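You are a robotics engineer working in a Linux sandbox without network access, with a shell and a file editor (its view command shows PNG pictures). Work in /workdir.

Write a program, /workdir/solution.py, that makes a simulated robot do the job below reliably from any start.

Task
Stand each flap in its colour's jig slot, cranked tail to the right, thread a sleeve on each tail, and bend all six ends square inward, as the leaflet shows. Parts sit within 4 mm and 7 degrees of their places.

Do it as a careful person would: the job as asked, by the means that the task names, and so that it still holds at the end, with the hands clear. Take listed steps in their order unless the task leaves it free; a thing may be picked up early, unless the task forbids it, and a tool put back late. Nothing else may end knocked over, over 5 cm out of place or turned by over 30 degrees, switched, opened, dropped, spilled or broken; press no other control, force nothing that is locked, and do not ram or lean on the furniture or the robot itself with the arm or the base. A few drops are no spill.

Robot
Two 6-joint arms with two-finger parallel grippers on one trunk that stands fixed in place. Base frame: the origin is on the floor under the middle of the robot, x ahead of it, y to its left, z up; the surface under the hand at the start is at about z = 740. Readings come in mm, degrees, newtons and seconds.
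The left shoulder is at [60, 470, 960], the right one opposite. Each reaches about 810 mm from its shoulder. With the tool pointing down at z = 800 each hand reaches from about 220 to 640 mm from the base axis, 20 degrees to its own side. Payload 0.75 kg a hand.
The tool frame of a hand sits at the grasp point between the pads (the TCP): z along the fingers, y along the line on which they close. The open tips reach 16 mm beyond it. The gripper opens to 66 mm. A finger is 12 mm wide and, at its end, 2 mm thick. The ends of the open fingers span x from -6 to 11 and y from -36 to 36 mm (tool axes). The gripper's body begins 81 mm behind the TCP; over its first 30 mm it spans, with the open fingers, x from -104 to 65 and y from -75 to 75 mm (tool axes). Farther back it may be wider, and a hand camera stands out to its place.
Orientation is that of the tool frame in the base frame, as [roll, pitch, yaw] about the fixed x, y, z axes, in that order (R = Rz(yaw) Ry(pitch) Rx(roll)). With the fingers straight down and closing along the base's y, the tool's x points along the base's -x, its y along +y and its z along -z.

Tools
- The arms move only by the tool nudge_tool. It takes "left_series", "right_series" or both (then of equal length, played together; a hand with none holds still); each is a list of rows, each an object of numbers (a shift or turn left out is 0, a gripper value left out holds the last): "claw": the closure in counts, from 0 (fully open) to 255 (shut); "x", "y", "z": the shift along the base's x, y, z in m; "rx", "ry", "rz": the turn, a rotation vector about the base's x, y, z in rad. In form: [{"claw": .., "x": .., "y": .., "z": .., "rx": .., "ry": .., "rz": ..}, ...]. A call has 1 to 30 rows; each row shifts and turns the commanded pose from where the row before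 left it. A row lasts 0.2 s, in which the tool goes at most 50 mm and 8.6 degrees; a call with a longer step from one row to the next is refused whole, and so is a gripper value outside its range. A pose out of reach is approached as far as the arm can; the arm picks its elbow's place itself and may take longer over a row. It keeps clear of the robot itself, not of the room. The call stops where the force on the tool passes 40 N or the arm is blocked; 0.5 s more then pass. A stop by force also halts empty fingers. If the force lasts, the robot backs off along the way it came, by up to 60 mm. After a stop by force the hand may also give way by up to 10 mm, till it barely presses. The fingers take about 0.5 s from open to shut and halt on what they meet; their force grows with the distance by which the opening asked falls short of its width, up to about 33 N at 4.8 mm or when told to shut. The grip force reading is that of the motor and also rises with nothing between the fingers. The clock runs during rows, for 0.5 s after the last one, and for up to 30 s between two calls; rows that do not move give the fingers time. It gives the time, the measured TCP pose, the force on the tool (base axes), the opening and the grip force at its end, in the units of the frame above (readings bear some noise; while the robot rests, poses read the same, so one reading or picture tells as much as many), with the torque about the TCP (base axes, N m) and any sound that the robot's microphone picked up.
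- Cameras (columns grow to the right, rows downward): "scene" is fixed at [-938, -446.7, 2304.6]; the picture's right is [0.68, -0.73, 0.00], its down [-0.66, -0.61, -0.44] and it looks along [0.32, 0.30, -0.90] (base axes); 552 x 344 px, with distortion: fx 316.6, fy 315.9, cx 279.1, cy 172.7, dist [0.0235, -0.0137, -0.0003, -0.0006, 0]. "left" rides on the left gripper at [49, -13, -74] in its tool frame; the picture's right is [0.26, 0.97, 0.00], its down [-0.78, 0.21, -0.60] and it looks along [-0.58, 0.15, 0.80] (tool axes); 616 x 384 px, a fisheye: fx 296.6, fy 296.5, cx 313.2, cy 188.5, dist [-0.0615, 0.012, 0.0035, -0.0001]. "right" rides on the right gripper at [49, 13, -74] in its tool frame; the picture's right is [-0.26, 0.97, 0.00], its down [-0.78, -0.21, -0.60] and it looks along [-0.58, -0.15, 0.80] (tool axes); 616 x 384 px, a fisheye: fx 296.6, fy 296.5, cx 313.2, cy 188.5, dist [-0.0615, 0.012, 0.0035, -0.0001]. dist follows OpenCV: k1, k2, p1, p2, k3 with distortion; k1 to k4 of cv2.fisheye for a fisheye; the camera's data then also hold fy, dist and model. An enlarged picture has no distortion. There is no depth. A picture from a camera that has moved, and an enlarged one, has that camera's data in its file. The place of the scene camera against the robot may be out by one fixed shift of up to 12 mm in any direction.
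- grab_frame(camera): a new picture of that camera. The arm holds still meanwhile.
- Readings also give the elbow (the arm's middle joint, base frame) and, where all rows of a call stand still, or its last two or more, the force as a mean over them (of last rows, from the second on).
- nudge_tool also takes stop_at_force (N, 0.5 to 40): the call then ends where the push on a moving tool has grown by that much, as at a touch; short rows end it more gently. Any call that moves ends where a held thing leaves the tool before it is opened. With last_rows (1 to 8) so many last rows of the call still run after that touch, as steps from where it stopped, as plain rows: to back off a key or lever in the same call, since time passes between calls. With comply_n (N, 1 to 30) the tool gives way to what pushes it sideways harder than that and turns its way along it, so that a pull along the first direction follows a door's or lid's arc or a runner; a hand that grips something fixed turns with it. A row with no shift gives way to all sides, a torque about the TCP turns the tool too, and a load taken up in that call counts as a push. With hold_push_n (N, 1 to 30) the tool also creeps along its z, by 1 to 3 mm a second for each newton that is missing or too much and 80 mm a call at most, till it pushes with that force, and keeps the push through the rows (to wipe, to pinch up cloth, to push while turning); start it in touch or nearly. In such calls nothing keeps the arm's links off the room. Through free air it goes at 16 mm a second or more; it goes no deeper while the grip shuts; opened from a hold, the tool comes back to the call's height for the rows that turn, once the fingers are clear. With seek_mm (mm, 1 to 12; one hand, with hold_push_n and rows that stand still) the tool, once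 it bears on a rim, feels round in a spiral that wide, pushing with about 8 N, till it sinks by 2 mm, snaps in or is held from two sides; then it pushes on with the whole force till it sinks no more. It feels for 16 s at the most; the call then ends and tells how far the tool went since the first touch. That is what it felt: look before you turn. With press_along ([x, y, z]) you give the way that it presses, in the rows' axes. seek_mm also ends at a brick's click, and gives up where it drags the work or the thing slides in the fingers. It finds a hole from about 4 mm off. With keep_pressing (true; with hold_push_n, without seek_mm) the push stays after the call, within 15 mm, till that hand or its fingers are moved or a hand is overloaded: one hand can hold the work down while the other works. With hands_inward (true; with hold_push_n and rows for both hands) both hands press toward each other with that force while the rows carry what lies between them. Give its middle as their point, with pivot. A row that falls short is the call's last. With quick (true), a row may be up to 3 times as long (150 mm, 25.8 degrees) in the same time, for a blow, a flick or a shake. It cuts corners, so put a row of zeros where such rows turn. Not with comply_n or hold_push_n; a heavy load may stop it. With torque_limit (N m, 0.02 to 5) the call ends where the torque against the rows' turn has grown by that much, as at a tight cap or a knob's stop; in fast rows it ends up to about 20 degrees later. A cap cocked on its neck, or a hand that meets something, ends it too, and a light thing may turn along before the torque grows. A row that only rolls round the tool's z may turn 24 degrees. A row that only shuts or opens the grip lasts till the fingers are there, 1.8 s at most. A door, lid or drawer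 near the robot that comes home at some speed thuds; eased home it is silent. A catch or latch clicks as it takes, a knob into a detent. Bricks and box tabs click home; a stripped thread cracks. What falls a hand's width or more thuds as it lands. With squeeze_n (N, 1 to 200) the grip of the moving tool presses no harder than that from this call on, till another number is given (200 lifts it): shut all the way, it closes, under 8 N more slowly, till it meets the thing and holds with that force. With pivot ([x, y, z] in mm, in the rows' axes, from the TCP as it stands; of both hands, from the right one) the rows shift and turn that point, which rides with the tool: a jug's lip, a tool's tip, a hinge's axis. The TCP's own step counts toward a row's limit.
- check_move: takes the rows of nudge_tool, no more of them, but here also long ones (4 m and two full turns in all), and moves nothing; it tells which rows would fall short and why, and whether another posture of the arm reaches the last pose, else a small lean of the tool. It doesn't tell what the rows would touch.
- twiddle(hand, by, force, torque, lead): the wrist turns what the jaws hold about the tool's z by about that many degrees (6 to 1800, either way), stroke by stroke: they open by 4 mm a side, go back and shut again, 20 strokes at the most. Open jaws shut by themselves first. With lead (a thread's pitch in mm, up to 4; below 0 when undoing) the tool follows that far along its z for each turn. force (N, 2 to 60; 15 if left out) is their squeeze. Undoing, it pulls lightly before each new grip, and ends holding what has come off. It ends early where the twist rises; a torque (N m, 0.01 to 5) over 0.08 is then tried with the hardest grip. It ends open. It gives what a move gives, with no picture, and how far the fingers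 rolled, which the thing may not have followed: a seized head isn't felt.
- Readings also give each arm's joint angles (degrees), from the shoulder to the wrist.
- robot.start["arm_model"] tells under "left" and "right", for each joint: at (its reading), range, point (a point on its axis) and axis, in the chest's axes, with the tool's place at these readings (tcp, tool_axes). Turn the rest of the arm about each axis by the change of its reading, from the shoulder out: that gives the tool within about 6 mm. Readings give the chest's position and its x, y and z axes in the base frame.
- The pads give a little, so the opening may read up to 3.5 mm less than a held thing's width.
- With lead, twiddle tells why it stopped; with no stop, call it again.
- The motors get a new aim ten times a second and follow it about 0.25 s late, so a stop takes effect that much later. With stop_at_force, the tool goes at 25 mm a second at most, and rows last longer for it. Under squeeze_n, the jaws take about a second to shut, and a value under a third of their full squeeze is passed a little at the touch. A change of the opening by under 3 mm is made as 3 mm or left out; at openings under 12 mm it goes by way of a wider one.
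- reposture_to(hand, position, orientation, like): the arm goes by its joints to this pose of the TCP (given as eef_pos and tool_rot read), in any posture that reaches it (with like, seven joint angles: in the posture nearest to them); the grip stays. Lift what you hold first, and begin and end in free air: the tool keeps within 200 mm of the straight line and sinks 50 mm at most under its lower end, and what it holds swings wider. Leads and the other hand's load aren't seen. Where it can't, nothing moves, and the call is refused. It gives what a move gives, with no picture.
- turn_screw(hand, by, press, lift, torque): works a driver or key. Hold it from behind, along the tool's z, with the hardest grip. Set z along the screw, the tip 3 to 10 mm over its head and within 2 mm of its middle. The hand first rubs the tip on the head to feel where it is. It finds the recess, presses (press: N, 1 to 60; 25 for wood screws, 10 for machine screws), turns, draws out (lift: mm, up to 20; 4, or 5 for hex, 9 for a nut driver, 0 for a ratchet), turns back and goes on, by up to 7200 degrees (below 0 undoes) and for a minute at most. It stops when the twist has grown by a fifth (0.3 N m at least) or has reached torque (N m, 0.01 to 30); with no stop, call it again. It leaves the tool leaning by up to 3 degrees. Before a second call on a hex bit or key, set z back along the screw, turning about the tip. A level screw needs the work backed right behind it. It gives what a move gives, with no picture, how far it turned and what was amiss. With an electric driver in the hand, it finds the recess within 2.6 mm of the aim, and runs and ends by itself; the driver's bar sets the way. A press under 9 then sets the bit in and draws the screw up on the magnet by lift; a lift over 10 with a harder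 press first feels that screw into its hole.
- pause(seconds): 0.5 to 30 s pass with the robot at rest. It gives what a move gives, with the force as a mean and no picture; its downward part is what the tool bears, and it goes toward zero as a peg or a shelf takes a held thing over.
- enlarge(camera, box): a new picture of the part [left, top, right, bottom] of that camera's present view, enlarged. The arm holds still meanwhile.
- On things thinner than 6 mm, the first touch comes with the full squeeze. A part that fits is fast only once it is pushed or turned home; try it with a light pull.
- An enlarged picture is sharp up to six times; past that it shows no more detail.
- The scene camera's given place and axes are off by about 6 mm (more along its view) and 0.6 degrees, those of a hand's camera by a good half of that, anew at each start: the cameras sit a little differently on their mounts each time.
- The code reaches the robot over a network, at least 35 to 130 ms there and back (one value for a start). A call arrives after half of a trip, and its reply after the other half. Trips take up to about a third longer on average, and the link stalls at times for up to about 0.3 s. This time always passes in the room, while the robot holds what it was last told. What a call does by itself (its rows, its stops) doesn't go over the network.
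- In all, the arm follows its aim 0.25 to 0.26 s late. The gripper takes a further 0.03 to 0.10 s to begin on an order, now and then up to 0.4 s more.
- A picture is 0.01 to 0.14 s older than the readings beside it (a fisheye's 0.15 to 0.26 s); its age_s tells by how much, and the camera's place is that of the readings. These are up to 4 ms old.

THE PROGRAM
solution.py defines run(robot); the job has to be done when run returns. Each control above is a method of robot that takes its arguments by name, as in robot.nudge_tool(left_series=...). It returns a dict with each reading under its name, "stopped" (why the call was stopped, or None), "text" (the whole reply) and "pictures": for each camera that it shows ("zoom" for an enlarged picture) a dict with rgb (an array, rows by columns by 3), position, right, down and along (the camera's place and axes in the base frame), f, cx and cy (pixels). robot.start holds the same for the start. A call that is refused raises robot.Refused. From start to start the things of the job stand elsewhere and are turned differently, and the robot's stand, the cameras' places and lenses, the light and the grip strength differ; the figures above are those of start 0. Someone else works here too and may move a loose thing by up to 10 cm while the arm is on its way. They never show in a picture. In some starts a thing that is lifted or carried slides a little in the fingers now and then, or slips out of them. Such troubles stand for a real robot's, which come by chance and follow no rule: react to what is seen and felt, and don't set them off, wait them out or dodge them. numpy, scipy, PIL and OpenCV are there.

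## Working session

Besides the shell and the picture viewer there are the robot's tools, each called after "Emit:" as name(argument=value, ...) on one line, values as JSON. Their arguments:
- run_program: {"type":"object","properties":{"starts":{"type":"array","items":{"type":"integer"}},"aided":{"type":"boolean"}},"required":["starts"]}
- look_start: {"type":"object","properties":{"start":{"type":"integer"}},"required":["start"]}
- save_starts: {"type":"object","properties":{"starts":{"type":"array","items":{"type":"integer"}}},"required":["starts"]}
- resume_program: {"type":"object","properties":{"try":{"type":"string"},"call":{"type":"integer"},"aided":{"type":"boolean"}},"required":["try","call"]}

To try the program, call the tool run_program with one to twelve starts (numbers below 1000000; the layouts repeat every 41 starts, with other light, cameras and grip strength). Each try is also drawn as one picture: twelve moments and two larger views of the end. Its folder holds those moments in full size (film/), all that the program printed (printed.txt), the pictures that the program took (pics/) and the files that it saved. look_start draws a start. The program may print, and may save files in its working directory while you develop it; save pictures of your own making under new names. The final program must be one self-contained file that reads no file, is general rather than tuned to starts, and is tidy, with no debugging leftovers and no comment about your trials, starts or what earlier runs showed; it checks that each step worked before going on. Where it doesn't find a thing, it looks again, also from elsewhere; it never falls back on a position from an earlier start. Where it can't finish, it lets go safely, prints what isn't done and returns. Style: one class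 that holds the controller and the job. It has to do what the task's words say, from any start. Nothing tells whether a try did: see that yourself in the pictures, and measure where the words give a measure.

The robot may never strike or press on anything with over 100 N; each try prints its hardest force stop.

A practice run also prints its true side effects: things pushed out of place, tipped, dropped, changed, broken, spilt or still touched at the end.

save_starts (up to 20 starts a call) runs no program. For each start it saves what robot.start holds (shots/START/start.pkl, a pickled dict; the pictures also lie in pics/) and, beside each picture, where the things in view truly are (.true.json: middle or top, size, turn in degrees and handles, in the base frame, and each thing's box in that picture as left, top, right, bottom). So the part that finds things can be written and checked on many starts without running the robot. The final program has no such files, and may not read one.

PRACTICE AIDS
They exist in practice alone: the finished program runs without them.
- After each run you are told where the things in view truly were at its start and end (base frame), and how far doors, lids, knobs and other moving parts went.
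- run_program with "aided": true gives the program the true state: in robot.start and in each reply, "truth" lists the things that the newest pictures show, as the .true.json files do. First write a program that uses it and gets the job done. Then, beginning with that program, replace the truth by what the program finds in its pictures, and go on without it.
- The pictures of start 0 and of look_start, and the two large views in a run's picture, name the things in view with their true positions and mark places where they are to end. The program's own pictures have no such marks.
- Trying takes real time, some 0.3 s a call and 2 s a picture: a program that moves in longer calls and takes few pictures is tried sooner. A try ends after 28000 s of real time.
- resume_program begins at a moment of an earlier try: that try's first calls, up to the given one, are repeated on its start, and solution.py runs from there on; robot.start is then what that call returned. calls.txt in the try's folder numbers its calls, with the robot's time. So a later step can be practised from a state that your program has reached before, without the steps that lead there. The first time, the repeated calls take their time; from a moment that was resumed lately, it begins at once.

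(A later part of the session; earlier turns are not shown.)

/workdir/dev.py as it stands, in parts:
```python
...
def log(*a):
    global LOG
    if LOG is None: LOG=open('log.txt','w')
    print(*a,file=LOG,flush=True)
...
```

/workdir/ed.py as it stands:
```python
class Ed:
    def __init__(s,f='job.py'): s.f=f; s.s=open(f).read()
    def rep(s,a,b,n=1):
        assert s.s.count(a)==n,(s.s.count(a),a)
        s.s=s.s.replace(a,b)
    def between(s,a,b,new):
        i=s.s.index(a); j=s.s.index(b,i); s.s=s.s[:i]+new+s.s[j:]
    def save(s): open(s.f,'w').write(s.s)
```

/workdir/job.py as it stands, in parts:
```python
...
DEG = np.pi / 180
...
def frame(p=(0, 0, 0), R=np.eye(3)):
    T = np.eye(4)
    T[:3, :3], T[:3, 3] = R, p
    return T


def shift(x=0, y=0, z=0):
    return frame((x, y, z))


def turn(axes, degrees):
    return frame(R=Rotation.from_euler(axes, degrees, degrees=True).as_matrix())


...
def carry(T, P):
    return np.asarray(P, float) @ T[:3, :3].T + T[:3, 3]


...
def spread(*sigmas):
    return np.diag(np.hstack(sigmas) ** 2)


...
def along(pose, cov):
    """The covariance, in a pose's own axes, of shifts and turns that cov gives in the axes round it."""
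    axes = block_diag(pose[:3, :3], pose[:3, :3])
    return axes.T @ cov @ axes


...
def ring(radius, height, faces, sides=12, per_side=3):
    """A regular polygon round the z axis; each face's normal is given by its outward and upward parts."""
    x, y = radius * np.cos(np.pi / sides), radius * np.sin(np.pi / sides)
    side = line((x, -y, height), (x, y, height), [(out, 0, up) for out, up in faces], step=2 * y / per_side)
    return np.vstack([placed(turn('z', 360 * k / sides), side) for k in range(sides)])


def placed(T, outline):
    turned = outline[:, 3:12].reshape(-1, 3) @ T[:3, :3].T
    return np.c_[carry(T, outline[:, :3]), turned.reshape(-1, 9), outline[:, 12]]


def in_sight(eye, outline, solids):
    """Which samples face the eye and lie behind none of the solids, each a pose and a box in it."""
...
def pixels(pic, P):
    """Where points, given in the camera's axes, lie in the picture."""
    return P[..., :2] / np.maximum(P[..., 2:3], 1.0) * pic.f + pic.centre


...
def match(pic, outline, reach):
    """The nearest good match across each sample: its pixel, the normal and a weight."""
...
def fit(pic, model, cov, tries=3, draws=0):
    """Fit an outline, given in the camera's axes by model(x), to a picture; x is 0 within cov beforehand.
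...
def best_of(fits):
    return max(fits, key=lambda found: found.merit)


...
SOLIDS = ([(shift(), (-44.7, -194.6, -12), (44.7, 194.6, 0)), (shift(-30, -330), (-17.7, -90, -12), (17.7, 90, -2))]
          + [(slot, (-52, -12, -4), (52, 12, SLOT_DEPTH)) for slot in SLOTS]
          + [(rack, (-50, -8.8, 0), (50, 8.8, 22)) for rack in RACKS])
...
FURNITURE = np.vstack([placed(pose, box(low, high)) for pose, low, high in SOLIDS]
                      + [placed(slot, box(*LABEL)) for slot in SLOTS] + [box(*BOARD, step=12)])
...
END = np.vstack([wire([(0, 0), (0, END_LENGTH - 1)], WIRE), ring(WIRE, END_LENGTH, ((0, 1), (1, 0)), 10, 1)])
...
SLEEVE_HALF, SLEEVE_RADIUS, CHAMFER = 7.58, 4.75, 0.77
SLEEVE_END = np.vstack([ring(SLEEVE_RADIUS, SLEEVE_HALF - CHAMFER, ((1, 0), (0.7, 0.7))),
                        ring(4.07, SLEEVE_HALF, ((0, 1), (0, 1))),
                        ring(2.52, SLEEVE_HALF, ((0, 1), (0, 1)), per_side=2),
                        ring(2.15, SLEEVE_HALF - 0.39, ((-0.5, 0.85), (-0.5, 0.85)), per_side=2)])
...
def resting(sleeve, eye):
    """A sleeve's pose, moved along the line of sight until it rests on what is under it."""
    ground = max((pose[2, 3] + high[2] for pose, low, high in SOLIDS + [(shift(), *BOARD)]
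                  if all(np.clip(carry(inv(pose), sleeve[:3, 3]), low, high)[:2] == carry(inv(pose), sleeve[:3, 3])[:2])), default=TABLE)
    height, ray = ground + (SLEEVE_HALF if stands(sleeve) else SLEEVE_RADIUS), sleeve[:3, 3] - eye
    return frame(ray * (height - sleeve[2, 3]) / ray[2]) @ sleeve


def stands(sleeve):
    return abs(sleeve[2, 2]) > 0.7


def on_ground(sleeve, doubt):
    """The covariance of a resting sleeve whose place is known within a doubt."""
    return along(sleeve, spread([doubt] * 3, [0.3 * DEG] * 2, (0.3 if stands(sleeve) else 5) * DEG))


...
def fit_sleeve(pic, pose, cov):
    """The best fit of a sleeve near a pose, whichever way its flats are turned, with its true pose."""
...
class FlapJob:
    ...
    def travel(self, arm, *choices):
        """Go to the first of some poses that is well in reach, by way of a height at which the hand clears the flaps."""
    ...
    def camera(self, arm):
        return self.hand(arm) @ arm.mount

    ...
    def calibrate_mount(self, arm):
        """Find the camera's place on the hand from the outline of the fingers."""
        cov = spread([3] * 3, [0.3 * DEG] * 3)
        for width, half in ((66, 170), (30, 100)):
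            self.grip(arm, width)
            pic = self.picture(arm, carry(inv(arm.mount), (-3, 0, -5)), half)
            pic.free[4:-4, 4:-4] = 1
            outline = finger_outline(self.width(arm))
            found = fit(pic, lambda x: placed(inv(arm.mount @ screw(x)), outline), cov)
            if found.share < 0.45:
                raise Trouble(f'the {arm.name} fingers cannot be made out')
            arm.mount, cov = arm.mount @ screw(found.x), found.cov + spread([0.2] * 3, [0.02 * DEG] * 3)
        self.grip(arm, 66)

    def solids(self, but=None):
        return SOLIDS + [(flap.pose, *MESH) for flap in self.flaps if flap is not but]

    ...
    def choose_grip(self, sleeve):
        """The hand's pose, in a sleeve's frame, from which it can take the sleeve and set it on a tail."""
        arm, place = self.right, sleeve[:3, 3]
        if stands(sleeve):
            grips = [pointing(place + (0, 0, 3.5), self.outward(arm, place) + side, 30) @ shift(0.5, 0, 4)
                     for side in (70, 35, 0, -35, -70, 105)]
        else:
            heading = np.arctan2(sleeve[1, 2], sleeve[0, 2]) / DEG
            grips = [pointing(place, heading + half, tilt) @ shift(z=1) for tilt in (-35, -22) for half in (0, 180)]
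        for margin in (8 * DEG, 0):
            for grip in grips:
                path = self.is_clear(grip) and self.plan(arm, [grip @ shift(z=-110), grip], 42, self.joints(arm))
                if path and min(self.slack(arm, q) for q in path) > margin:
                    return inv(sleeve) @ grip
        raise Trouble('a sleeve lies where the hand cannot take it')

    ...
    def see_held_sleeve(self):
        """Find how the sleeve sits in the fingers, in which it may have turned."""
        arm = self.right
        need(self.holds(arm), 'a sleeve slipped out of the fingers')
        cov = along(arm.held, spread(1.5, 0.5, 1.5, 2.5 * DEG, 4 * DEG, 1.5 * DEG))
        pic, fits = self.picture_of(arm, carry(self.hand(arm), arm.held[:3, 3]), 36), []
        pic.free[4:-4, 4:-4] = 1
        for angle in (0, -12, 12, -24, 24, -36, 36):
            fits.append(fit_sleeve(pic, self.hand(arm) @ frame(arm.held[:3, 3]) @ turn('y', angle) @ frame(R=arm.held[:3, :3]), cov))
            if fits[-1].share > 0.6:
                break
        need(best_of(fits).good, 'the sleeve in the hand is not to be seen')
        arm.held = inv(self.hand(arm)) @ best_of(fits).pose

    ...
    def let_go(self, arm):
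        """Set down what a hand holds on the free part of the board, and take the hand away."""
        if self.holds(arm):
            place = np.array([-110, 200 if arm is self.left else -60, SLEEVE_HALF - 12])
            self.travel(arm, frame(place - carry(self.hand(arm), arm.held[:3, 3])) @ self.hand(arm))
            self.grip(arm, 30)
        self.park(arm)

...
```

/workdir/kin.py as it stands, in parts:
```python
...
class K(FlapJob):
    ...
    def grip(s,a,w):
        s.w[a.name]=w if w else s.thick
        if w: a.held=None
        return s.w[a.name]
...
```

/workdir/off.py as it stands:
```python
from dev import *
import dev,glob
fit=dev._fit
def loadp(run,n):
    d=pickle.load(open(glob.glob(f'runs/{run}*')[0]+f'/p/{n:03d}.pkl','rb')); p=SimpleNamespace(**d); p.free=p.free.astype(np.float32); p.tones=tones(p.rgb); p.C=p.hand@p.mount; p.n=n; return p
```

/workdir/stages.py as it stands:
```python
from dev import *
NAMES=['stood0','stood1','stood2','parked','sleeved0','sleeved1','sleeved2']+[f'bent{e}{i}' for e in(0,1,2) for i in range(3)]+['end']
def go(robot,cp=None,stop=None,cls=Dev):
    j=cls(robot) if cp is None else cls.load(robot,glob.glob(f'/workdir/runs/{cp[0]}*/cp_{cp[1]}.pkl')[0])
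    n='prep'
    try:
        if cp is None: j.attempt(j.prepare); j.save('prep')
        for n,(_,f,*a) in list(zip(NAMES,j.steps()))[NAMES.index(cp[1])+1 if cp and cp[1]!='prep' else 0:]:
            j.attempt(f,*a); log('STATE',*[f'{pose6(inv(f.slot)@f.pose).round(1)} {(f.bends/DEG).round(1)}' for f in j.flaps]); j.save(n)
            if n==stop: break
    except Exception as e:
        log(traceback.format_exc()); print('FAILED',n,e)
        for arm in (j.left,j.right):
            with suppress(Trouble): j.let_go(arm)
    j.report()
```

Emit:
resume_program(try="026_start62", call=257)

```text
start 62: the program ran to its end; ended at 464 s after 59 calls; force stops 0; side effects: none; picture: runs/030_start62/film.png
truly, at the start (base frame, mm): green leaf flap middle [485.0, 138.0, 820.0], turned 0.0 degrees; white leaf flap middle [485.0, 73.0, 820.0], turned 0.0 degrees; black leaf flap middle [485.0, 203.0, 820.0], turned 0.0 degrees; green flap tail end middle [530.0, 141.0, 898.0], turned to 0.0 degrees (shut -110.0, open 110.0); flap jig middle [510.0, -190.0, 781.0], turned -90.0 degrees; flap work board middle [480.0, -190.0, 760.0], turned -90.0 degrees
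truly, at the end (base frame, mm): green leaf flap middle [508.0, -64.0, 836.0], turned -90.0 degrees; barrel sleeve middle [506.0, -109.0, 872.0], turned -118.0 degrees; white leaf flap middle [512.0, -195.0, 836.0], turned -90.0 degrees; barrel sleeve middle [514.0, -240.0, 872.0], turned -130.0 degrees; black leaf flap middle [508.0, -325.0, 836.0], turned -90.0 degrees; barrel sleeve middle [506.0, -369.0, 872.0], turned 65.0 degrees; black flap tail end middle [504.0, -370.0, 914.0], turned to 0.0 degrees (shut -110.0, open 110.0); black flap leg end middle [504.0, -280.0, 896.0], turned to -0.0 degrees (shut -110.0, open 110.0); white flap tail end middle [516.0, -240.0, 914.0], turned to -0.0 degrees (shut -110.0, open 110.0); white flap leg end middle [515.0, -150.0, 896.0], turned to 0.0 degrees (shut -110.0, open 110.0); flap jig middle [510.0, -190.0, 781.0], turned -90.0 degrees; green flap tail end middle [504.0, -109.0, 914.0], turned to 0.0 degrees (shut -110.0, open 110.0); flap work board middle [480.0, -190.0, 760.0], turned -90.0 degrees; green flap leg end middle [505.0, -19.0, 896.0], turned to -0.0 degrees (shut -110.0, open 110.0)
truly, parts that move: green flap tail end turns from -110 (shut) to 110 (open) degrees: 0 at the start, 0 to 0 on the way, 0 at the end; white flap tail end turns from -110 (shut) to 110 (open) degrees: -0 at the start, -0 to -0 on the way, -0 at the end; black flap tail end turns from -110 (shut) to 110 (open) degrees: 0 at the start, 0 to 0 on the way, 0 at the end; black flap leg end turns from -110 (shut) to 110 (open) degrees: -0 at the start, -0 to -0 on the way, -0 at the end; white flap leg end turns from -110 (shut) to 110 (open) degrees: 0 at the start, 0 to 0 on the way, 0 at the end; green flap leg end turns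 from -110 (shut) to 110 (open) degrees: -0 at the start, -0 to -0 on the way, -0 at the end
TROUBLE c275 p121 thread_sleeve>see_held_sleeve: a sleeve slipped out of the fingers
```

```bash
cd /workdir && grep -v "^  fit" runs/030_start62/log.txt | cut -c1-170; grep "^  fit" runs/030_start62/log.txt | awk '{k=$2" "$3; if($5>m[k]) m[k]=$5; c[k]++} END{for(k in m) print k,m[k],c[k]}' | sort -V
```

```text
grip c258 right 66 -> 65.9 0.1 [0.1, 0.3, -1.0]
move c259 t377 right find_sleeve at [-115.2 -383.2  205.7] err [-0.5 -1.5 -0.1] q [-24.  -8. 114.  12.  62. -51.] dq [-0.15  0.04 -0.05 -0.19  0.05 -0.17] F [-0.7, -0.2, 
grip c263 right 30 -> 30.0 0.0 [-2.0, -0.4, -1.0]
move c264 t384 right pick_sleeve at [ -58.1 -434.4  100.1] err [ 2.4 -0.5 -0.1] q [ -37.   19.  105.   35.   59. -109.] dq [ 0.13  0.27 -0.41  0.05 -0.09  0.32] F [1.9, -
move c267 t386 right pick_sleeve at [ -35.7 -401.4   30.7] err [ 1.2 -0.6 -0.3] q [ -31.   27.  108.   40.   48. -113.] dq [ 0.08  0.03 -0.06  0.03 -0.36  0.28] F [-0.1, 
move c270 t389 right pick_sleeve at [ -29.  -388.8    3.4] err [-0.7 -0.1 -1.5] q [ -29.   31.  108.   43.   44. -115.] dq [ 0.03  0.17 -0.02 -0.25 -0.06  0.19] F [-1.2, 
grip c271 right 0 -> 8.1 33.1 [-1.7, 1.0, 0.6]
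move c272 t392 right pick_sleeve at [ -29.9 -388.8   43.1] err [-0.7 -0.4 -0.7] q [ -29.   25.  107.   39.   49. -110.] dq [-0.03  0.06 -0.   -0.21  0.    0.02] F [-0.7, 
move c273 t395 right pick_sleeve at [-109.2 -329.7   39.8] err [ 0.8  0.3 -0.2] q [-11.  12. 124.   7.  40. -71.] dq [ 0.08  0.06 -0.03  0.02 -0.18 -0.09] F [2.1, -0.3, -
grip c274 right 30 -> 30.0 0.0 [-1.0, 0.1, -0.9]
grip c275 right 0 -> 0.0 25.0 [1.2, 0.3, -0.2]
DROPPED
TROUBLE c275 p121 thread_sleeve>see_held_sleeve: a sleeve slipped out of the fingers
grip c276 right 20 -> 20.0 0.0 [1.8, -0.6, -0.2]
move c277 t402 right withdraw at [-110.2 -332.8   84.9] err [1.  0.1 0.4] q [-11.   6. 121.   6.  49. -70.] dq [ 0.17  0.06 -0.18 -0.26  0.03  0.18] F [1.9, -0.6, -1.0] w
grip c278 right 66 -> 65.9 0.0 [0.4, -1.1, -0.2]
move c279 t406 right find_sleeve at [-106.8 -393.4  205.4] err [-0.  -0.4 -0.4] q [-26.  -5. 110.  14.  64. -62.] dq [-0.06 -0.07  0.17  0.04 -0.25 -0.25] F [0.9, -0.2, 0
grip c283 right 30 -> 30.0 0.2 [-2.4, 1.3, -1.6]
move c285 t422 right pick_sleeve at [-136.9 -402.5   81.5] err [-0.2 -0.4 -0.7] q [-43.  16. 118.  36.  64.  46.] dq [-0.15  0.2  -0.04  0.11  0.04 -0.41] F [0.2, 0.0, -1
move c288 t424 right pick_sleeve at [-121.6 -360.8   16.8] err [-0.6 -1.4  0.2] q [-36.  24. 123.  44.  51.  41.] dq [-0.19  0.05 -0.22 -0.41  0.28  0.16] F [-1.7, 0.8, -
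move c291 t428 right pick_sleeve at [-115.9 -344.2   -7. ] err [-0.3 -0.7  1.2] q [-33.  28. 124.  48.  47.  38.] dq [-0.18 -0.13 -0.05 -0.14  0.29 -0.03] F [-2.4, 1.6, 2
grip c292 right 0 -> 7.8 33.2 [-1.7, 0.8, 1.4]
move c293 t431 right pick_sleeve at [-117.  -343.7   31.8] err [-2.   0.6 -1.4] q [-33.  21. 123.  44.  52.  44.] dq [-0.03  0.31 -0.11 -0.48  0.39  0.28] F [-1.4, 0.5, -
move c296 t441 right thread_sleeve at [ -48.1 -208.9  227. ] err [0.1 1.1 0.9] q [  -9.  -11.  131.   72.   39. -102.] dq [ 0.09  0.   -0.1   0.08  0.17 -0.21] F [-0.7, 0
  FLAP p130 see_tail share 0.74 merit 0.72 n 58 moved [ 1.4  0.1 -0.1 -0.1  0.4 -0. ] bends [ 0.7 -0.1]
move c300 t445 right thread_sleeve at [  -8.  -181.5  176. ] err [ 0.4 -0.5  1. ] q [  -3.    1.  129.   88.   31. -116.] dq [-0.03 -0.11  0.13  0.68 -0.09 -0.61] F [2.5,
  FLAP p133 see_tail share 0.90 merit 0.88 n 34 moved [-0.3 -0.   0.  -0.  -0.1 -0. ] bends [ 0.6 -0.1]
move c304 t450 right take_aim at [  -7.6 -181.6  176.7] err [ 0.  -0.9 -0.6] q [  -3.    1.  129.   89.   31. -116.] dq [-0.03 -0.01  0.01 -0.21 -0.21  0.14] F [0.5, -0.4
move c305 t452 right take_aim at [  -8.  -180.6  177.2] err [-0.4  0.1 -0.3] q [  -3.    1.  129.   89.   32. -116.] dq [ 0.01 -0.03  0.01 -0.29  0.01  0.17] F [-0.6, 0.0
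move c306 t453 right take_aim at [  -7.3 -180.8  177.9] err [ 0.3 -0.   0.2] q [  -3.    1.  129.   89.   32. -116.] dq [-0.05  0.04 -0.05  0.08  0.1   0.17] F [0.5, 0.1,
move c307 t455 right dip at [  -7.  -181.1  161.2] err [ 1.1 -0.4  0.1] q [  -3.    3.  129.   90.   32. -116.] dq [ 0.03  0.09  0.03  0.75 -0.21 -0.37] F [1.4, 0.6, 0.0]
DIP from [ 0.83 -0.05  9.75] aimed [ 0.29 -0.01  0.29] after [ 1.47 -0.41  1.19] depth -6.92
  FLAP p136 see_tail share 0.66 merit 0.64 n 48 moved [ 0.3  0.1  0.   0.3 -0.   0.1] bends [ 0.5 -0.1]
move c311 t460 right thread_sleeve at [  -6.8 -180.7  128.4] err [-0.2  0.3  0.2] q [  -3.    8.  131.  103.   32. -134.] dq [ 0.09 -0.09  0.01 -0.07 -0.15  0.23] F [0.2,
grip c312 right 30 -> 30.0 0.0 [0.9, -0.4, 0.0]
move c313 t463 right thread_sleeve at [ -33.5 -201.6  179.3] err [-0.9  0.3 -1.1] q [  -7.   -3.  133.   86.   34. -116.] dq [ 0.18 -0.09  0.17 -0.18 -0.33  0.35] F [-0.9
  FLAP p139 see_tail share 0.65 merit 0.62 n 112 moved [ 0.1 -0.5 -0.3  0.3  0.1 -0.2] bends [0.2 0.1]
STATE [-1.8 -0.5 -0.2  2.7  0.2  0.2] [ 0. -0.] [-1.1 -0.9  0.1 -2.7  0.3  0.3] [-0.1 -0.3] [ 0.4  0.2 -0.4  3.4  0.4 -0.2] [0.2 0.1]
CHECKPOINT sleeved2 call 316
work [ 504.61 -196.6   770.09   -0.05    0.09   -0.81]
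left off [ 1.63  0.33 -0.11 -2.65 -0.85  2.16] give [ 0.   -0.01 -0.01 -0.22  0.08  0.  ] fixed [-0.81 -1.21  0.09] [-0.35 -0.1  -0.04] mount [ 43.83 -13.75 -93.27] bias 
right off [-0.67  0.02  0.03 -0.34  2.65  0.19] give [ 0.   -0.   -0.02  0.22 -0.08  0.01] fixed [ 0.23  0.49 -0.97] [-0.04 -0.11  0.  ] mount [ 44.91  14.39 -92.45] bias
p114 fit_furniture<orient 0.87 1
p115 fit_sleeve<sleeve_near 0.66 18
p116 fit_sleeve<see_sleeve 0.66 3
p117 fit_furniture<orient 0.84 1
p118 fit_sleeve<see_sleeve 0.75 3
p119 fit_furniture<orient 0.79 1
p120 fit_sleeve<see_sleeve 0.80 3
p121 fit_furniture<orient 0.87 1
p122 fit_sleeve<sleeve_near 0.53 36
p123 fit_sleeve<see_sleeve 0.46 3
p124 fit_furniture<orient 0.72 1
p125 fit_sleeve<see_sleeve 0.66 3
p126 fit_furniture<orient 0.81 2
p127 fit_sleeve<see_sleeve 0.63 3
p128 fit_sleeve<see_held_sleeve 0.54 21
p129 fit_furniture<orient 0.89 2
p130 see_flap<see_tail 0.74 1
p131 fit_sleeve<see_held_sleeve 0.55 21
p132 fit_furniture<orient 0.76 2
p133 see_flap<see_tail 0.90 1
p134 fit_sleeve<see_held_sleeve 0.52 21
p135 fit_furniture<orient 0.85 2
p136 see_flap<see_tail 0.69 7
p137 fit_sleeve<see_held_sleeve 0.53 21
p138 fit_furniture<orient 0.86 1
p139 see_flap<see_tail 0.65 7
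p140 fit_sleeve<see_sleeve 0.73 3
```

```bash
cd /workdir && python - <<'E'
import cv2,glob,numpy as np,pickle,re
run='runs/030_start62'
best={}
for l in open(run+'/log.txt'):
    m=re.match(r'  fit p(\d+) \S+ share (\S+)',l)
    if m: best.setdefault(int(m[1]),[]).append(float(m[2]))
ims=[]
for n in (116,122,123,125,127,128,133,137):
    k=int(np.argmax(best[n])); ims.append(cv2.resize(cv2.imread(f'{run}/o/{n:03d}_{k}.jpg'),None,fx=.62,fy=.62,interpolation=cv2.INTER_AREA))
cv2.imwrite('v.png',np.vstack([np.hstack(ims[:4]),np.hstack(ims[4:])]))
E
```

```text
(no output)
```

View /workdir/v.png

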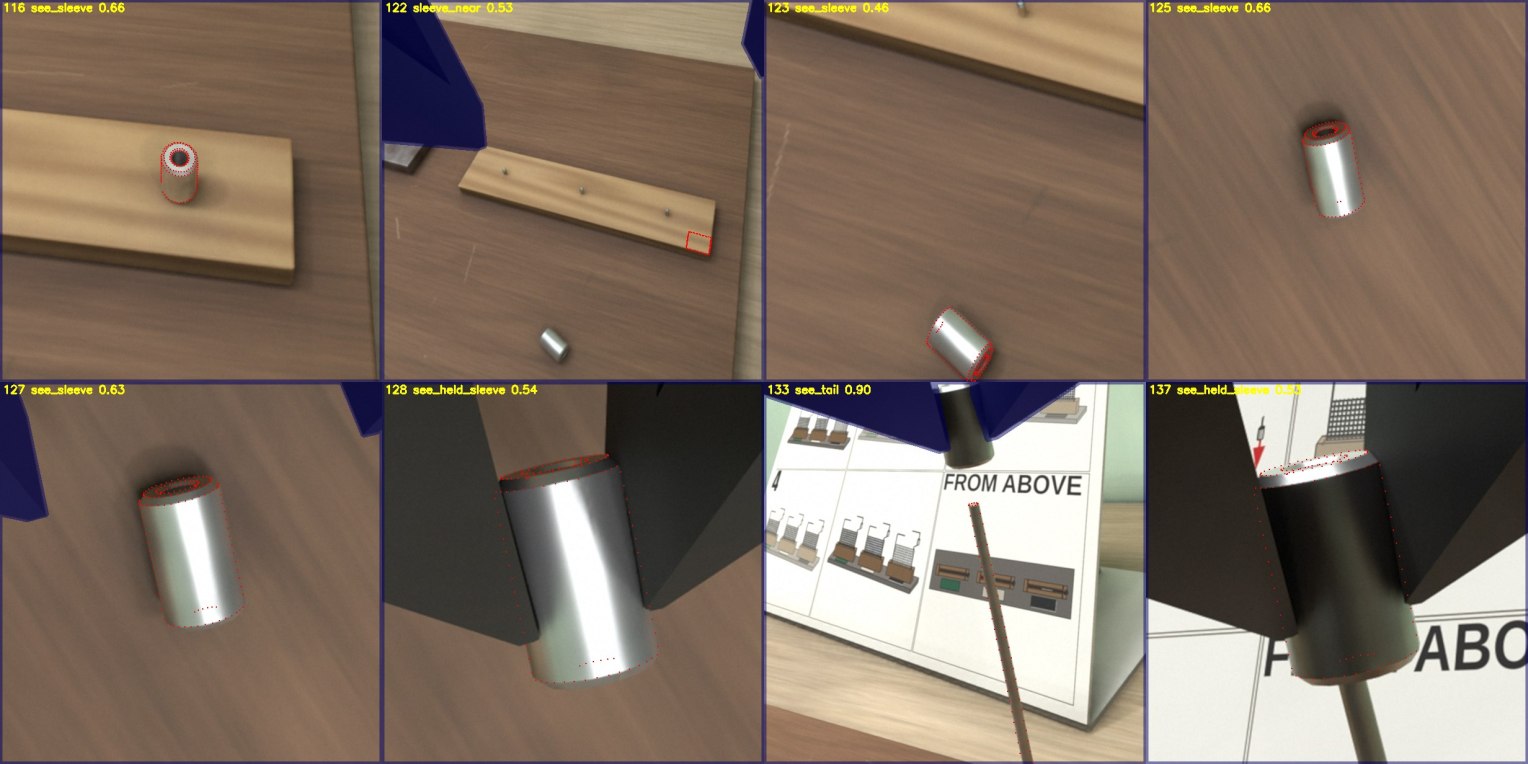

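```bash
cd /workdir && python - <<'E'
from ed import Ed
e=Ed()
e.rep("((-0.5, 0.85), (-0.5, 0.85)), per_side=2)","((-0.2, 0.98), (-0.2, 0.98)), per_side=2)")
e.rep('''        eye = pic.camera[:3, 3]
        for rests in''','''        eye = pic.camera[:3, 3]
        for spot in pixels(pic, carry(inv(pic.camera), FURNITURE[in_sight(eye, FURNITURE, SOLIDS), :3])):
            cv2.circle(pic.free, np.rint(np.clip(spot, -99, 9999)).astype(int).tolist(), 5, 0, -1)
        for rests in''')
e.rep('''            fits = [fit_sleeve(pic, resting(pose, eye), on_ground(pose, 1.5)) for pose in poses]
''','''            poses = [resting(pose, eye) for pose in poses]
            fits = [fit_sleeve(pic, pose, on_ground(pose, 1.5)) for pose in poses
                    if in_sight(eye, placed(pose, SLEEVE_END), self.solids()).any()]
''')
e.save()
E
cat > drop.py <<'E'
# dev only: provoke drops to practise the recovery
from stages import *
def make(drops):
    class D(Dev):
        k=0
        def pick_sleeve(s):
            super().pick_sleeve()
            if drops and stands(s.hand(s.right)@s.right.held) and s.first:
                s.first=False; where,yaw,h=drops.pop(0); a=s.right
                hand=s.hand(a); g=frame(where)@shift(z=h)@turn('z',yaw)@frame(R=hand[:3,:3])
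                s.travel(a,g@turn('y',25))
                held=a.held; s.grip(a,30); s.grip(a,0); a.held=held; log('DROPPED')
        def attempt(s,*a):
            s.first=True; return super().attempt(*a)
    return D
E
cat > solution.py <<'E'
import sys; sys.path.insert(0,'/workdir')
from drop import *
def run(robot): go(robot,cp=('026_start62','parked'),stop='sleeved2',cls=make([((-130,-80,0),-60,50),((60,-330,0),-30,80),((-100,-300,0),-110,30)]))
E
cat > lg.sh <<'E'
grep -v "^  fit\|^  FLAP\|^grip\|^left\|^right\|take_aim" runs/$1*/log.txt | cut -c1-${2:-110}; grep "^  fit.*sleeve<" runs/$1*/log.txt | awk '{k=$2" "$3; sub("fit_sleeve<","",k); if($5>m[k]) m[k]=$5; c[k]++} END{for(k in m) print k,m[k]}' | sort -V | tr '\n' ';'
E
```

```text
(no output)
```

Emit:
resume_program(try="026_start62", call=180)

```text
start 62: the program ran to its end; ended at 428 s after 102 calls; force stops 0; side effects: fl sleeve2 is still touched; picture: runs/031_start62/film.png
truly, at the start (base frame, mm): green leaf flap middle [485.0, 138.0, 820.0], turned 0.0 degrees; white leaf flap middle [485.0, 73.0, 820.0], turned 0.0 degrees; black leaf flap middle [485.0, 203.0, 820.0], turned 0.0 degrees; green flap tail end middle [530.0, 141.0, 898.0], turned to 0.0 degrees (shut -110.0, open 110.0); flap jig middle [510.0, -190.0, 781.0], turned -90.0 degrees; flap work board middle [480.0, -190.0, 760.0], turned -90.0 degrees
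truly, at the end (base frame, mm): green leaf flap middle [508.0, -64.0, 836.0], turned -90.0 degrees; barrel sleeve middle [363.0, -272.0, 762.0], turned -82.0 degrees; white leaf flap middle [512.0, -195.0, 836.0], turned -90.0 degrees; barrel sleeve middle [506.0, -109.0, 872.0], turned -98.0 degrees; black leaf flap middle [508.0, -325.0, 836.0], turned -90.0 degrees; barrel sleeve middle [558.0, -531.0, 1042.0], turned 127.0 degrees; black flap tail end middle [503.0, -370.0, 914.0], turned to 0.0 degrees (shut -110.0, open 110.0); black flap leg end middle [504.0, -280.0, 896.0], turned to -0.0 degrees (shut -110.0, open 110.0); white flap tail end middle [516.0, -240.0, 914.0], turned to -0.0 degrees (shut -110.0, open 110.0); white flap leg end middle [515.0, -150.0, 896.0], turned to 0.0 degrees (shut -110.0, open 110.0); green cloth middle [692.0, -812.0, 759.0], its own corners [[790.0, -893.0, 741.0], [701.0, -753.0, 744.0], [735.0, -721.0, 758.0], [560.0, -914.0, 741.0]], 31% lying open; green flap leg end middle [504.0, -19.0, 896.0], turned to 0.0 degrees (shut -110.0, open 110.0); flap jig middle [510.0, -190.0, 781.0], turned -90.0 degrees
truly, parts that move: green flap tail end turns from -110 (shut) to 110 (open) degrees: 0 at the start, 0 to 0 on the way, 0 at the end; black flap tail end turns from -110 (shut) to 110 (open) degrees: 0 at the start, 0 to 0 on the way, 0 at the end; black flap leg end turns from -110 (shut) to 110 (open) degrees: -0 at the start, -0 to -0 on the way, -0 at the end; white flap tail end turns from -110 (shut) to 110 (open) degrees: -0 at the start, -0 to -0 on the way, -0 at the end; white flap leg end turns from -110 (shut) to 110 (open) degrees: 0 at the start, 0 to 0 on the way, 0 at the end; green flap leg end turns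 from -110 (shut) to 110 (open) degrees: 0 at the start, 0 to 0 on the way, 0 at the end
TROUBLE c198 p83 thread_sleeve>see_held_sleeve: a sleeve slipped out of the fingers
TROUBLE c252 p110 thread_sleeve>see_held_sleeve: a sleeve slipped out of the fingers
TROUBLE c273 p120 thread_sleeve>see_held_sleeve: the sleeve in the hand is not to be seen
TROUBLE c275 p121 thread_sleeve>see_held_sleeve: the sleeve in the hand is not to be seen
TROUBLE c277 p122 thread_sleeve>see_held_sleeve: the sleeve in the hand is not to be seen
TROUBLE c279 p123 thread_sleeve>see_held_sleeve: the sleeve in the hand is not to be seen
TROUBLE c281 p124 thread_sleeve>see_held_sleeve: the sleeve in the hand is not to be seen
FAILED sleeved1 the sleeve in the hand is not to be seen
```

```bash
cd /workdir && sh lg.sh 031 130 | tail -42; cat > best.py <<'E'
import cv2,glob,numpy as np,re,sys
run=glob.glob(f'runs/{sys.argv[1]}*')[0]; best={}
for l in open(run+'/log.txt'):
    m=re.match(r'  fit p(\d+) \S+ share (\S+)',l)
    if m: best.setdefault(int(m[1]),[]).append(float(m[2]))
ims=[]
for n in map(int,sys.argv[2:]):
    k=int(np.argmax(best[n])); ims.append(cv2.resize(cv2.imread(f'{run}/o/{n:03d}_{k}.jpg'),None,fx=.6,fy=.6,interpolation=cv2.INTER_AREA))
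ims+=[ims[0]*0]*(-len(ims)%4)
cv2.imwrite('v.png',np.vstack([np.hstack(ims[i:i+4]) for i in range(0,len(ims),4)]))
E
python best.py 031 116 118 119 120
```

```text
move c247 t368 right pick_sleeve at [ -29.1 -388.7    4.3] err [-0.9 -0.  -0.4] q [ -29.   31.  108.   43.   44. -115.] dq [ 0.01 
move c249 t371 right pick_sleeve at [ -28.  -388.7   44. ] err [-0.3  0.1 -0.7] q [ -29.   25.  107.   40.   48. -111.] dq [-0.03 
move c250 t376 right pick_sleeve at [  60.2 -328.3   80.7] err [0.2 1.7 0.7] q [ -6.  33.  79.   3.  61. -33.] dq [ 0.17  0.03 -0.
DROPPED
TROUBLE c252 p110 thread_sleeve>see_held_sleeve: a sleeve slipped out of the fingers
move c254 t382 right withdraw at [  58.8 -330.1  126.4] err [ 1.8 -0.1  0.3] q [ -7.  29.  76.   3.  67. -33.] dq [-0.01  0.12 -0.
move c256 t386 right find_sleeve at [-106.  -394.   206.4] err [ 0.7 -1.   0.6] q [-26.  -5. 110.  14.  65. -62.] dq [-0.05  0.08 
move c264 t402 right pick_sleeve at [  15.4 -365.5   92.8] err [ 1.4 -0.1 -0.9] q [-20.  20. 103.  26.  45. 108.] dq [-0.02  0.33 
move c267 t405 right pick_sleeve at [  37.  -348.8   20.1] err [-0.7 -0.4 -0.2] q [-16.  31. 101.  30.  36. 105.] dq [-0.24  0.09 
move c270 t408 right pick_sleeve at [  45.1 -341.7   -6.9] err [-1.1 -0.   0.4] q [-15.  35.  99.  32.  33. 104.] dq [-0.25 -0.02 
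move c272 t411 right pick_sleeve at [  45.  -343.1   31.7] err [-0.3 -0.2 -1.1] q [-15.  30.  99.  28.  38. 108.] dq [ 0.    0.1  
TROUBLE c273 p120 thread_sleeve>see_held_sleeve: the sleeve in the hand is not to be seen
move c274 t414 right withdraw at [  45.8 -342.7   91.4] err [ 0.8  0.4 -0.2] q [-15.  24.  96.  24.  46. 113.] dq [-0.06  0.15 -0.
TROUBLE c275 p121 thread_sleeve>see_held_sleeve: the sleeve in the hand is not to be seen
move c276 t418 right withdraw at [  46.8 -342.3  151.7] err [1.  0.4 0.3] q [-15.  19.  91.  22.  55. 118.] dq [-0.01  0.21 -0.36 
TROUBLE c277 p122 thread_sleeve>see_held_sleeve: the sleeve in the hand is not to be seen
move c278 t422 right withdraw at [  46.  -342.8  211.2] err [-0.8 -0.5 -0.5] q [-15.  16.  84.  20.  65. 122.] dq [-0.04 -0.02  0.
TROUBLE c279 p123 thread_sleeve>see_held_sleeve: the sleeve in the hand is not to be seen
move c280 t425 right withdraw at [  46.6 -342.4  272.5] err [0.6 0.3 1.3] q [-15.  15.  74.  19.  75. 125.] dq [-0.02 -0.01 -0.17 
TROUBLE c281 p124 thread_sleeve>see_held_sleeve: the sleeve in the hand is not to be seen
Traceback (most recent call last):
  File "/workdir/stages.py", line 9, in go
    j.attempt(f,*a); log('STATE',*[f'{pose6(inv(f.slot)@f.pose).round(1)} {(f.bends/DEG).round(1)}' for f in j.flaps]); j.save(n)
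    ~~~~~~~~~^^^^^^
  File "/workdir/drop.py", line 14, in attempt
    s.first=True; return super().attempt(*a)
                         ~~~~~~~~~~~~~~~^^^^
  File "/workdir/job.py", line 1293, in attempt
    return step(*arguments)
  File "/workdir/job.py", line 1190, in thread_sleeve
    self.see_held_sleeve()
    ~~~~~~~~~~~~~~~~~~~~^^
  File "/workdir/job.py", line 1149, in see_held_sleeve
    need(best_of(fits).good, 'the sleeve in the hand is not to be seen')
    ~~~~^^^^^^^^^^^^^^^^^^^^^^^^^^^^^^^^^^^^^^^^^^^^^^^^^^^^^^^^^^^^^^^^
  File "/workdir/job.py", line 486, in need
    raise Trouble(trouble)
job.Trouble: the sleeve in the hand is not to be seen

move c282 t428 left park at [-183.   525.2  278.9] err [-0.4  1.4 -1.1] q [ 29. -17. 107.  -2.  82.  29.] dq [-0.15  0.01  0.17 -0
work [ 504.84 -196.46  770.09   -0.05    0.11   -0.79]
p77 sleeve_near 0.65;p78 see_sleeve 0.69;p80 see_sleeve 0.79;p82 see_sleeve 0.79;p84 sleeve_near 0.67;p85 see_sleeve 0.66;p87 see_sleeve 0.79;p89 see_sleeve 0.81;p90 see_held_sleeve 0.68;p93 see_held_sleeve 0.71;p96 see_held_sleeve 0.68;p99 see_held_sleeve 0.68;p102 see_sleeve 0.74;p104 sleeve_near 0.65;p105 see_sleeve 0.67;p107 see_sleeve 0.74;p109 see_sleeve 0.81;p111 sleeve_near 0.58;p112 see_sleeve 0.26;p113 see_sleeve 0.31;p114 see_sleeve 0.72;p116 see_sleeve 0.55;p118 see_sleeve 0.56;p119 see_held_sleeve 0.45;p120 see_held_sleeve 0.44;p121 see_held_sleeve 0.43;p122 see_held_sleeve 0.41;p123 see_held_sleeve 0.40;
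```

View /workdir/v.png

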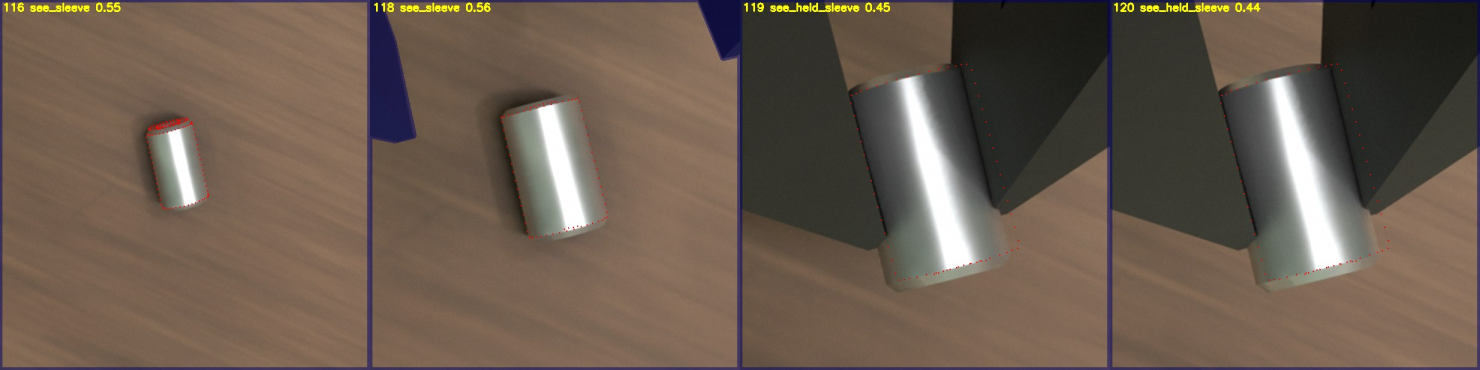

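```bash
cd /workdir && cat > hs.py <<'E'
from off import *
import job,re
job.fit=dev._fit
def mk(face):
    E=np.vstack([ring(SLEEVE_RADIUS, SLEEVE_HALF - CHAMFER, ((1, 0), (0.7, 0.7))),ring(4.07, SLEEVE_HALF, ((0, 1), face)),ring(2.52, SLEEVE_HALF, ((0, 1), (0, 1)), per_side=2),ring(2.15, SLEEVE_HALF - 0.39, ((-0.2, 0.98), (-0.2, 0.98)), per_side=2)])
    return np.vstack([E,placed(turn('x',180),E)])
def held(run,n,alpha,mask):
    p=loadp(run,n); p.camera=p.C
    if not mask: p.free[4:-4,4:-4]=1
    H=frame((-.5,0,-1) if alpha>40 else (1.3,0,-1))@turn('y',180+alpha)
    fits=[]
    for a in (0,-12,12):
        h=frame(H[:3,3])@turn('y',a)@frame(R=H[:3,:3])
        fits.append(fit_sleeve(p,p.hand@h,along(h,spread(1.5,.5,1.5,2.5*DEG,4*DEG,1.5*DEG))))
    b=best_of(fits); h=inv(p.hand)@b.pose
    return b.share,b.count,carry(h,(0,0,-SLEEVE_HALF)),np.degrees(np.arctan2(-h[0,2],-h[2,2])),np.degrees(h[1,2])
cases=[('030',n,55) for n in(128,131,134,137)]+[('031',n,68) for n in(119,120,122,124)]
for r in sorted(glob.glob('runs/026*')):
    ns=sorted({int(m[1]) for m in re.finditer(r'fit p(\d+) fit_sleeve<see_held',open(r+'/log.txt').read())})
    cases+=[(r[5:],ns[i],30) for i in(0,6)]
for c in cases:
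    out=[]
    for face,mask in(((0,1),0),((.5,.87),0),((.5,.87),1)):
        job.SLEEVE=mk(face); s,n,f,a,b=held(*c,mask); out.append(f'{s:.2f} {n:3d} {f[0]:5.2f} {f[1]:5.2f} {f[2]:5.2f} {a:4.1f} {b:4.1f}')
    print(c[0][-8:],c[1],' | '.join(out))
E
python hs.py
```

```text
030 128 0.46  70  6.76  0.17  4.59 56.5 -0.5 | 0.51 106  6.53  0.26  5.02 56.3 -0.9 | 0.59  63  6.65 -0.13  4.85 56.6 -0.3
030 131 0.57  70  6.55 -0.16  4.99 54.6 -0.0 | 0.57  94  6.52 -0.13  5.04 54.6 -0.1 | 0.67  62  6.52 -0.18  5.04 54.6 -0.1
030 134 0.51  76  8.18  0.74  2.05 54.8 -0.6 | 0.59  94  6.43 -0.19  5.16 54.5 -0.1 | 0.67  67  6.46 -0.18  5.10 54.5  0.0
030 137 0.55  70  6.54 -0.11  4.96 54.6 -0.1 | 0.58  94  6.47 -0.14  5.10 54.6 -0.1 | 0.65  67  6.47 -0.20  5.09 54.5  0.0
031 119 0.45  68  7.61 -1.04  2.37 65.1  1.3 | 0.41  98  7.58 -1.04  2.44 65.2  1.2 | 0.44  65  7.36 -0.24  2.98 65.0  0.2
031 120 0.43  68  7.63 -1.04  2.34 65.1  1.3 | 0.40  98  7.55 -0.22  3.06 68.0  0.0 | 0.51  65  8.39 -0.08  1.74 72.4 -0.3
031 122 0.37  68  8.69 -0.89  1.05 71.5  0.7 | 0.39  98  8.38  0.14  1.73 72.5 -0.5 | 0.52  65  8.38 -0.06  1.74 72.4 -0.4Traceback (most recent call last):
  File "/workdir/hs.py", line 24, in <module>
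    job.SLEEVE=mk(face); s,n,f,a,b=held(*c,mask); out.append(f'{s:.2f} {n:3d} {f[0]:5.2f} {f[1]:5.2f} {f[2]:5.2f} {a:4.1f} {b:4.1f}')
                                   ~~~~^^^^^^^^^
  File "/workdir/hs.py", line 8, in held
    p=loadp(run,n); p.camera=p.C
  File "/workdir/off.py", line 5, in loadp
    d=pickle.load(open(glob.glob(f'runs/{run}*')[0]+f'/p/{n:03d}.pkl','rb')); p=SimpleNamespace(**d); p.free=p.free.astype(np.float32); p.tones=tones(p.rgb); p.C=p.hand@p.mount; p.n=n; return p
                  ~~~~^^^^^^^^^^^^^^^^^^^^^^^^^^^^^^^^^^^^^^^^^^^^^^^^^^^^^
FileNotFoundError: [Errno 2] No such file or directory: 'runs/031_start62/p/124.pkl'
```

```bash
cd /workdir && sed -i 's/(119,120,122,124)/(123,)/' hs.py && python hs.py | tail -25
```

```text
031 123 0.38  68  6.80  0.21  2.89 58.2  0.2 | 0.41  98  8.40  0.18  1.70 72.4 -0.6 | 0.53  65  8.38 -0.06  1.76 72.4 -0.5
start117 88 0.68 148  5.42 -0.13  4.90 29.8  0.0 | 0.68 148  5.42 -0.13  4.90 29.8  0.0 | 0.77 105  5.45 -0.15  4.90 29.9  0.1
start117 113 0.70 148  5.85 -0.06  4.87 29.9 -0.4 | 0.70 148  5.85 -0.06  4.87 29.9 -0.4 | 0.76 103  5.78 -0.08  4.97 29.8 -0.3
_start47 88 0.72 154  6.12 -0.25  6.38 30.2  0.9 | 0.72 154  6.12 -0.25  6.38 30.2  0.9 | 0.80 107  6.10 -0.22  6.40 30.2  0.7
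_start47 113 0.74 148  5.17 -0.06  3.96 29.8 -0.0 | 0.74 148  5.17 -0.06  3.96 29.8 -0.0 | 0.77 102  5.17 -0.08  3.95 29.8  0.0
_start61 145 0.69 154  6.37 -0.23  5.53 30.0  0.2 | 0.69 154  6.37 -0.23  5.53 30.0  0.2 | 0.77  94  6.26 -0.20  5.69 30.0  0.0
_start61 170 0.71 148  5.44 -0.03  6.08 29.7 -0.6 | 0.71 148  5.44 -0.03  6.08 29.7 -0.6 | 0.79  95  5.46 -0.02  6.05 29.6 -0.7
_start62 82 0.67 154  4.63 -0.09  5.40 29.9 -0.6 | 0.67 154  4.63 -0.09  5.40 29.9 -0.6 | 0.78  99  4.62 -0.10  5.42 29.9 -0.5
_start62 107 0.68 148  4.98 -0.16  5.38 29.9 -0.1 | 0.68 148  4.98 -0.16  5.38 29.9 -0.1 | 0.75  95  4.96 -0.17  5.43 30.0 -0.1
_start63 144 0.72 148  5.58 -0.05  5.53 30.0 -0.2 | 0.72 148  5.58 -0.05  5.53 30.0 -0.2 | 0.80  99  5.47 -0.12  5.68 29.9 -0.0
_start63 169 0.71 148  5.69 -0.16  6.06 29.8  0.2 | 0.71 148  5.69 -0.16  6.06 29.8  0.2 | 0.80 102  5.71 -0.15  6.01 29.7  0.2
_start64 83 0.73 148  5.41 -0.14  4.65 30.0 -0.1 | 0.73 148  5.41 -0.14  4.65 30.0 -0.1 | 0.79 108  5.43 -0.16  4.59 29.9  0.1
_start64 108 0.68 148  4.94 -0.08  5.61 29.5 -0.3 | 0.68 148  4.94 -0.08  5.61 29.5 -0.3 | 0.73 105  5.00 -0.18  5.51 29.6  0.2
_start65 90 0.72 148  4.40 -0.19  5.00 29.8  0.4 | 0.72 148  4.40 -0.19  5.00 29.8  0.4 | 0.80 105  4.28 -0.24  5.19 29.7  0.5
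_start65 115 0.75 148  6.33 -0.18  5.24 30.0  0.3 | 0.75 148  6.33 -0.18  5.24 30.0  0.3 | 0.80 107  6.35 -0.18  5.20 30.0  0.3
_start66 91 0.67 154  4.65 -0.11  5.18 29.8  0.0 | 0.67 154  4.65 -0.11  5.18 29.8  0.0 | 0.80 103  4.62 -0.12  5.24 29.9  0.0
_start66 109 0.68 154  4.83 -0.12  5.25 30.0  0.0 | 0.68 154  4.83 -0.12  5.25 30.0  0.0 | 0.78 102  4.83 -0.13  5.27 30.0  0.0
_start67 97 0.74 148  5.02 -0.11  4.67 29.8 -0.0 | 0.74 148  5.02 -0.11  4.67 29.8 -0.0 | 0.79 101  4.91 -0.17  4.85 29.8  0.1
_start67 122 0.71 148  4.42 -0.12  5.90 29.0  0.1 | 0.71 148  4.42 -0.12  5.90 29.0  0.1 | 0.75 105  4.43 -0.12  5.89 29.0  0.1
_start68 96 0.75 148  4.98 -0.11  5.64 29.6 -0.1 | 0.75 148  4.98 -0.11  5.64 29.6 -0.1 | 0.80 104  4.95 -0.14  5.67 29.6 -0.0
_start68 121 0.66 148  3.86 -0.04  5.15 29.9 -0.2 | 0.66 148  3.86 -0.04  5.15 29.9 -0.2 | 0.76 104  3.84 -0.16  5.19 30.0  0.2
_start69 84 0.63 148  4.50  0.11  5.57 30.0 -0.9 | 0.63 148  4.50  0.11  5.57 30.0 -0.9 | 0.77  82  4.51  0.11  5.55 29.9 -0.9
_start69 109 0.67 148  7.41 -0.08  5.49 30.5 -0.4 | 0.67 148  7.41 -0.08  5.49 30.5 -0.4 | 0.77  90  7.34 -0.07  5.60 30.4 -0.5
_start75 89 0.69 148  2.76 -0.17  4.75 29.8  0.4 | 0.69 148  2.76 -0.17  4.75 29.8  0.4 | 0.80 102  2.74 -0.13  4.77 29.7  0.2
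_start75 114 0.71 148  5.38 -0.06  4.98 30.0 -0.2 | 0.71 148  5.38 -0.06  4.98 30.0 -0.2 | 0.77 106  5.34 -0.13  5.05 30.0  0.0
```

```bash
cd /workdir && python - <<'E'
from ed import Ed
e=Ed()
e.rep("ring(4.07, SLEEVE_HALF, ((0, 1), (0, 1)))","ring(4.07, SLEEVE_HALF, ((0, 1), (0.5, 0.87)))")
e.rep("""36), []
        pic.free[4:-4, 4:-4] = 1
""","""36), []
""")
e.rep("            if fits[-1].share > 0.6:\n","            if fits[-1].share > 0.64:\n")
e.rep("for tilt in (-35, -22)","for tilt in (-35, -28)")
e.rep("""            place = np.array([-110, 200 if arm is self.left else -60, SLEEVE_HALF - 12])
            self.travel(arm, frame(place - carry(self.hand(arm), arm.held[:3, 3])) @ self.hand(arm))
""","""            now = carry(self.hand(arm), arm.held[:3, 3])
            places = sorted((np.array([x, y, SLEEVE_HALF - 12]) for x in (-120, 90) for y in range(-380, 400, 40)),
                            key=lambda place: norm(place - now))
            self.travel(arm, *filter(self.is_clear, [frame(place - now) @ self.hand(arm) for place in places]))
""")
e.save()
E
```

```text
(no output)
```

Emit:
resume_program(try="026_start62", call=180)

```text
start 62: the program ran to its end; ended at 673 s after 266 calls; force stops 0; side effects: none; picture: runs/032_start62/film.png
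truly, at the start (base frame, mm): green leaf flap middle [485.0, 138.0, 820.0], turned 0.0 degrees; white leaf flap middle [485.0, 73.0, 820.0], turned 0.0 degrees; black leaf flap middle [485.0, 203.0, 820.0], turned 0.0 degrees; green flap tail end middle [530.0, 141.0, 898.0], turned to 0.0 degrees (shut -110.0, open 110.0); flap jig middle [510.0, -190.0, 781.0], turned -90.0 degrees; flap work board middle [480.0, -190.0, 760.0], turned -90.0 degrees
truly, at the end (base frame, mm): green leaf flap middle [508.0, -64.0, 836.0], turned -90.0 degrees; barrel sleeve middle [362.0, -273.0, 762.0], turned -80.0 degrees; white leaf flap middle [512.0, -195.0, 836.0], turned -90.0 degrees; barrel sleeve middle [505.0, -109.0, 872.0], turned -118.0 degrees; black leaf flap middle [508.0, -325.0, 836.0], turned -90.0 degrees; barrel sleeve middle [301.0, -220.0, 744.0], turned -92.0 degrees; black flap tail end middle [503.0, -370.0, 914.0], turned to 0.0 degrees (shut -110.0, open 110.0); black flap leg end middle [504.0, -280.0, 896.0], turned to -0.0 degrees (shut -110.0, open 110.0); white flap tail end middle [516.0, -240.0, 914.0], turned to 0.0 degrees (shut -110.0, open 110.0); white flap leg end middle [516.0, -150.0, 896.0], turned to -0.0 degrees (shut -110.0, open 110.0); green flap tail end middle [504.0, -109.0, 914.0], turned to 0.0 degrees (shut -110.0, open 110.0); flap jig middle [510.0, -190.0, 781.0], turned -90.0 degrees; flap work board middle [480.0, -190.0, 760.0], turned -90.0 degrees; green flap leg end middle [504.0, -19.0, 896.0], turned to -0.0 degrees (shut -110.0, open 110.0)
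truly, parts that move: green flap tail end turns from -110 (shut) to 110 (open) degrees: 0 at the start, 0 to 0 on the way, 0 at the end; black flap tail end turns from -110 (shut) to 110 (open) degrees: 0 at the start, 0 to 0 on the way, 0 at the end; black flap leg end turns from -110 (shut) to 110 (open) degrees: -0 at the start, -0 to -0 on the way, -0 at the end; white flap tail end turns from -110 (shut) to 110 (open) degrees: -0 at the start, -0 to -0 on the way, 0 at the end; white flap leg end turns from -110 (shut) to 110 (open) degrees: 0 at the start, 0 to 0 on the way, -0 at the end; green flap leg end turns from -110 (shut) to 110 (open) degrees: 0 at the start, 0 to 0 on the way, -0 at the end
TROUBLE c198 p83 thread_sleeve>see_held_sleeve: a sleeve slipped out of the fingers
TROUBLE c262 p110 thread_sleeve>see_held_sleeve: a sleeve slipped out of the fingers
TROUBLE c284 p121 thread_sleeve>travel: a place is out of reach of the right arm
TROUBLE c317 p140 thread_sleeve: a sleeve is not on its tail
TROUBLE c357 p168 thread_sleeve>pick_sleeve>pick_sleeve>choose_grip: a sleeve lies where the hand cannot take it
TROUBLE c403 p197 thread_sleeve>pick_sleeve>pick_sleeve>move>follow>landed>landed: the right arm did not get where it was sent
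TROUBLE c442 p222 thread_sleeve>pick_sleeve>pick_sleeve>choose_grip: a sleeve lies where the hand cannot take it
FAILED sleeved1 a sleeve lies where the hand cannot take it
```

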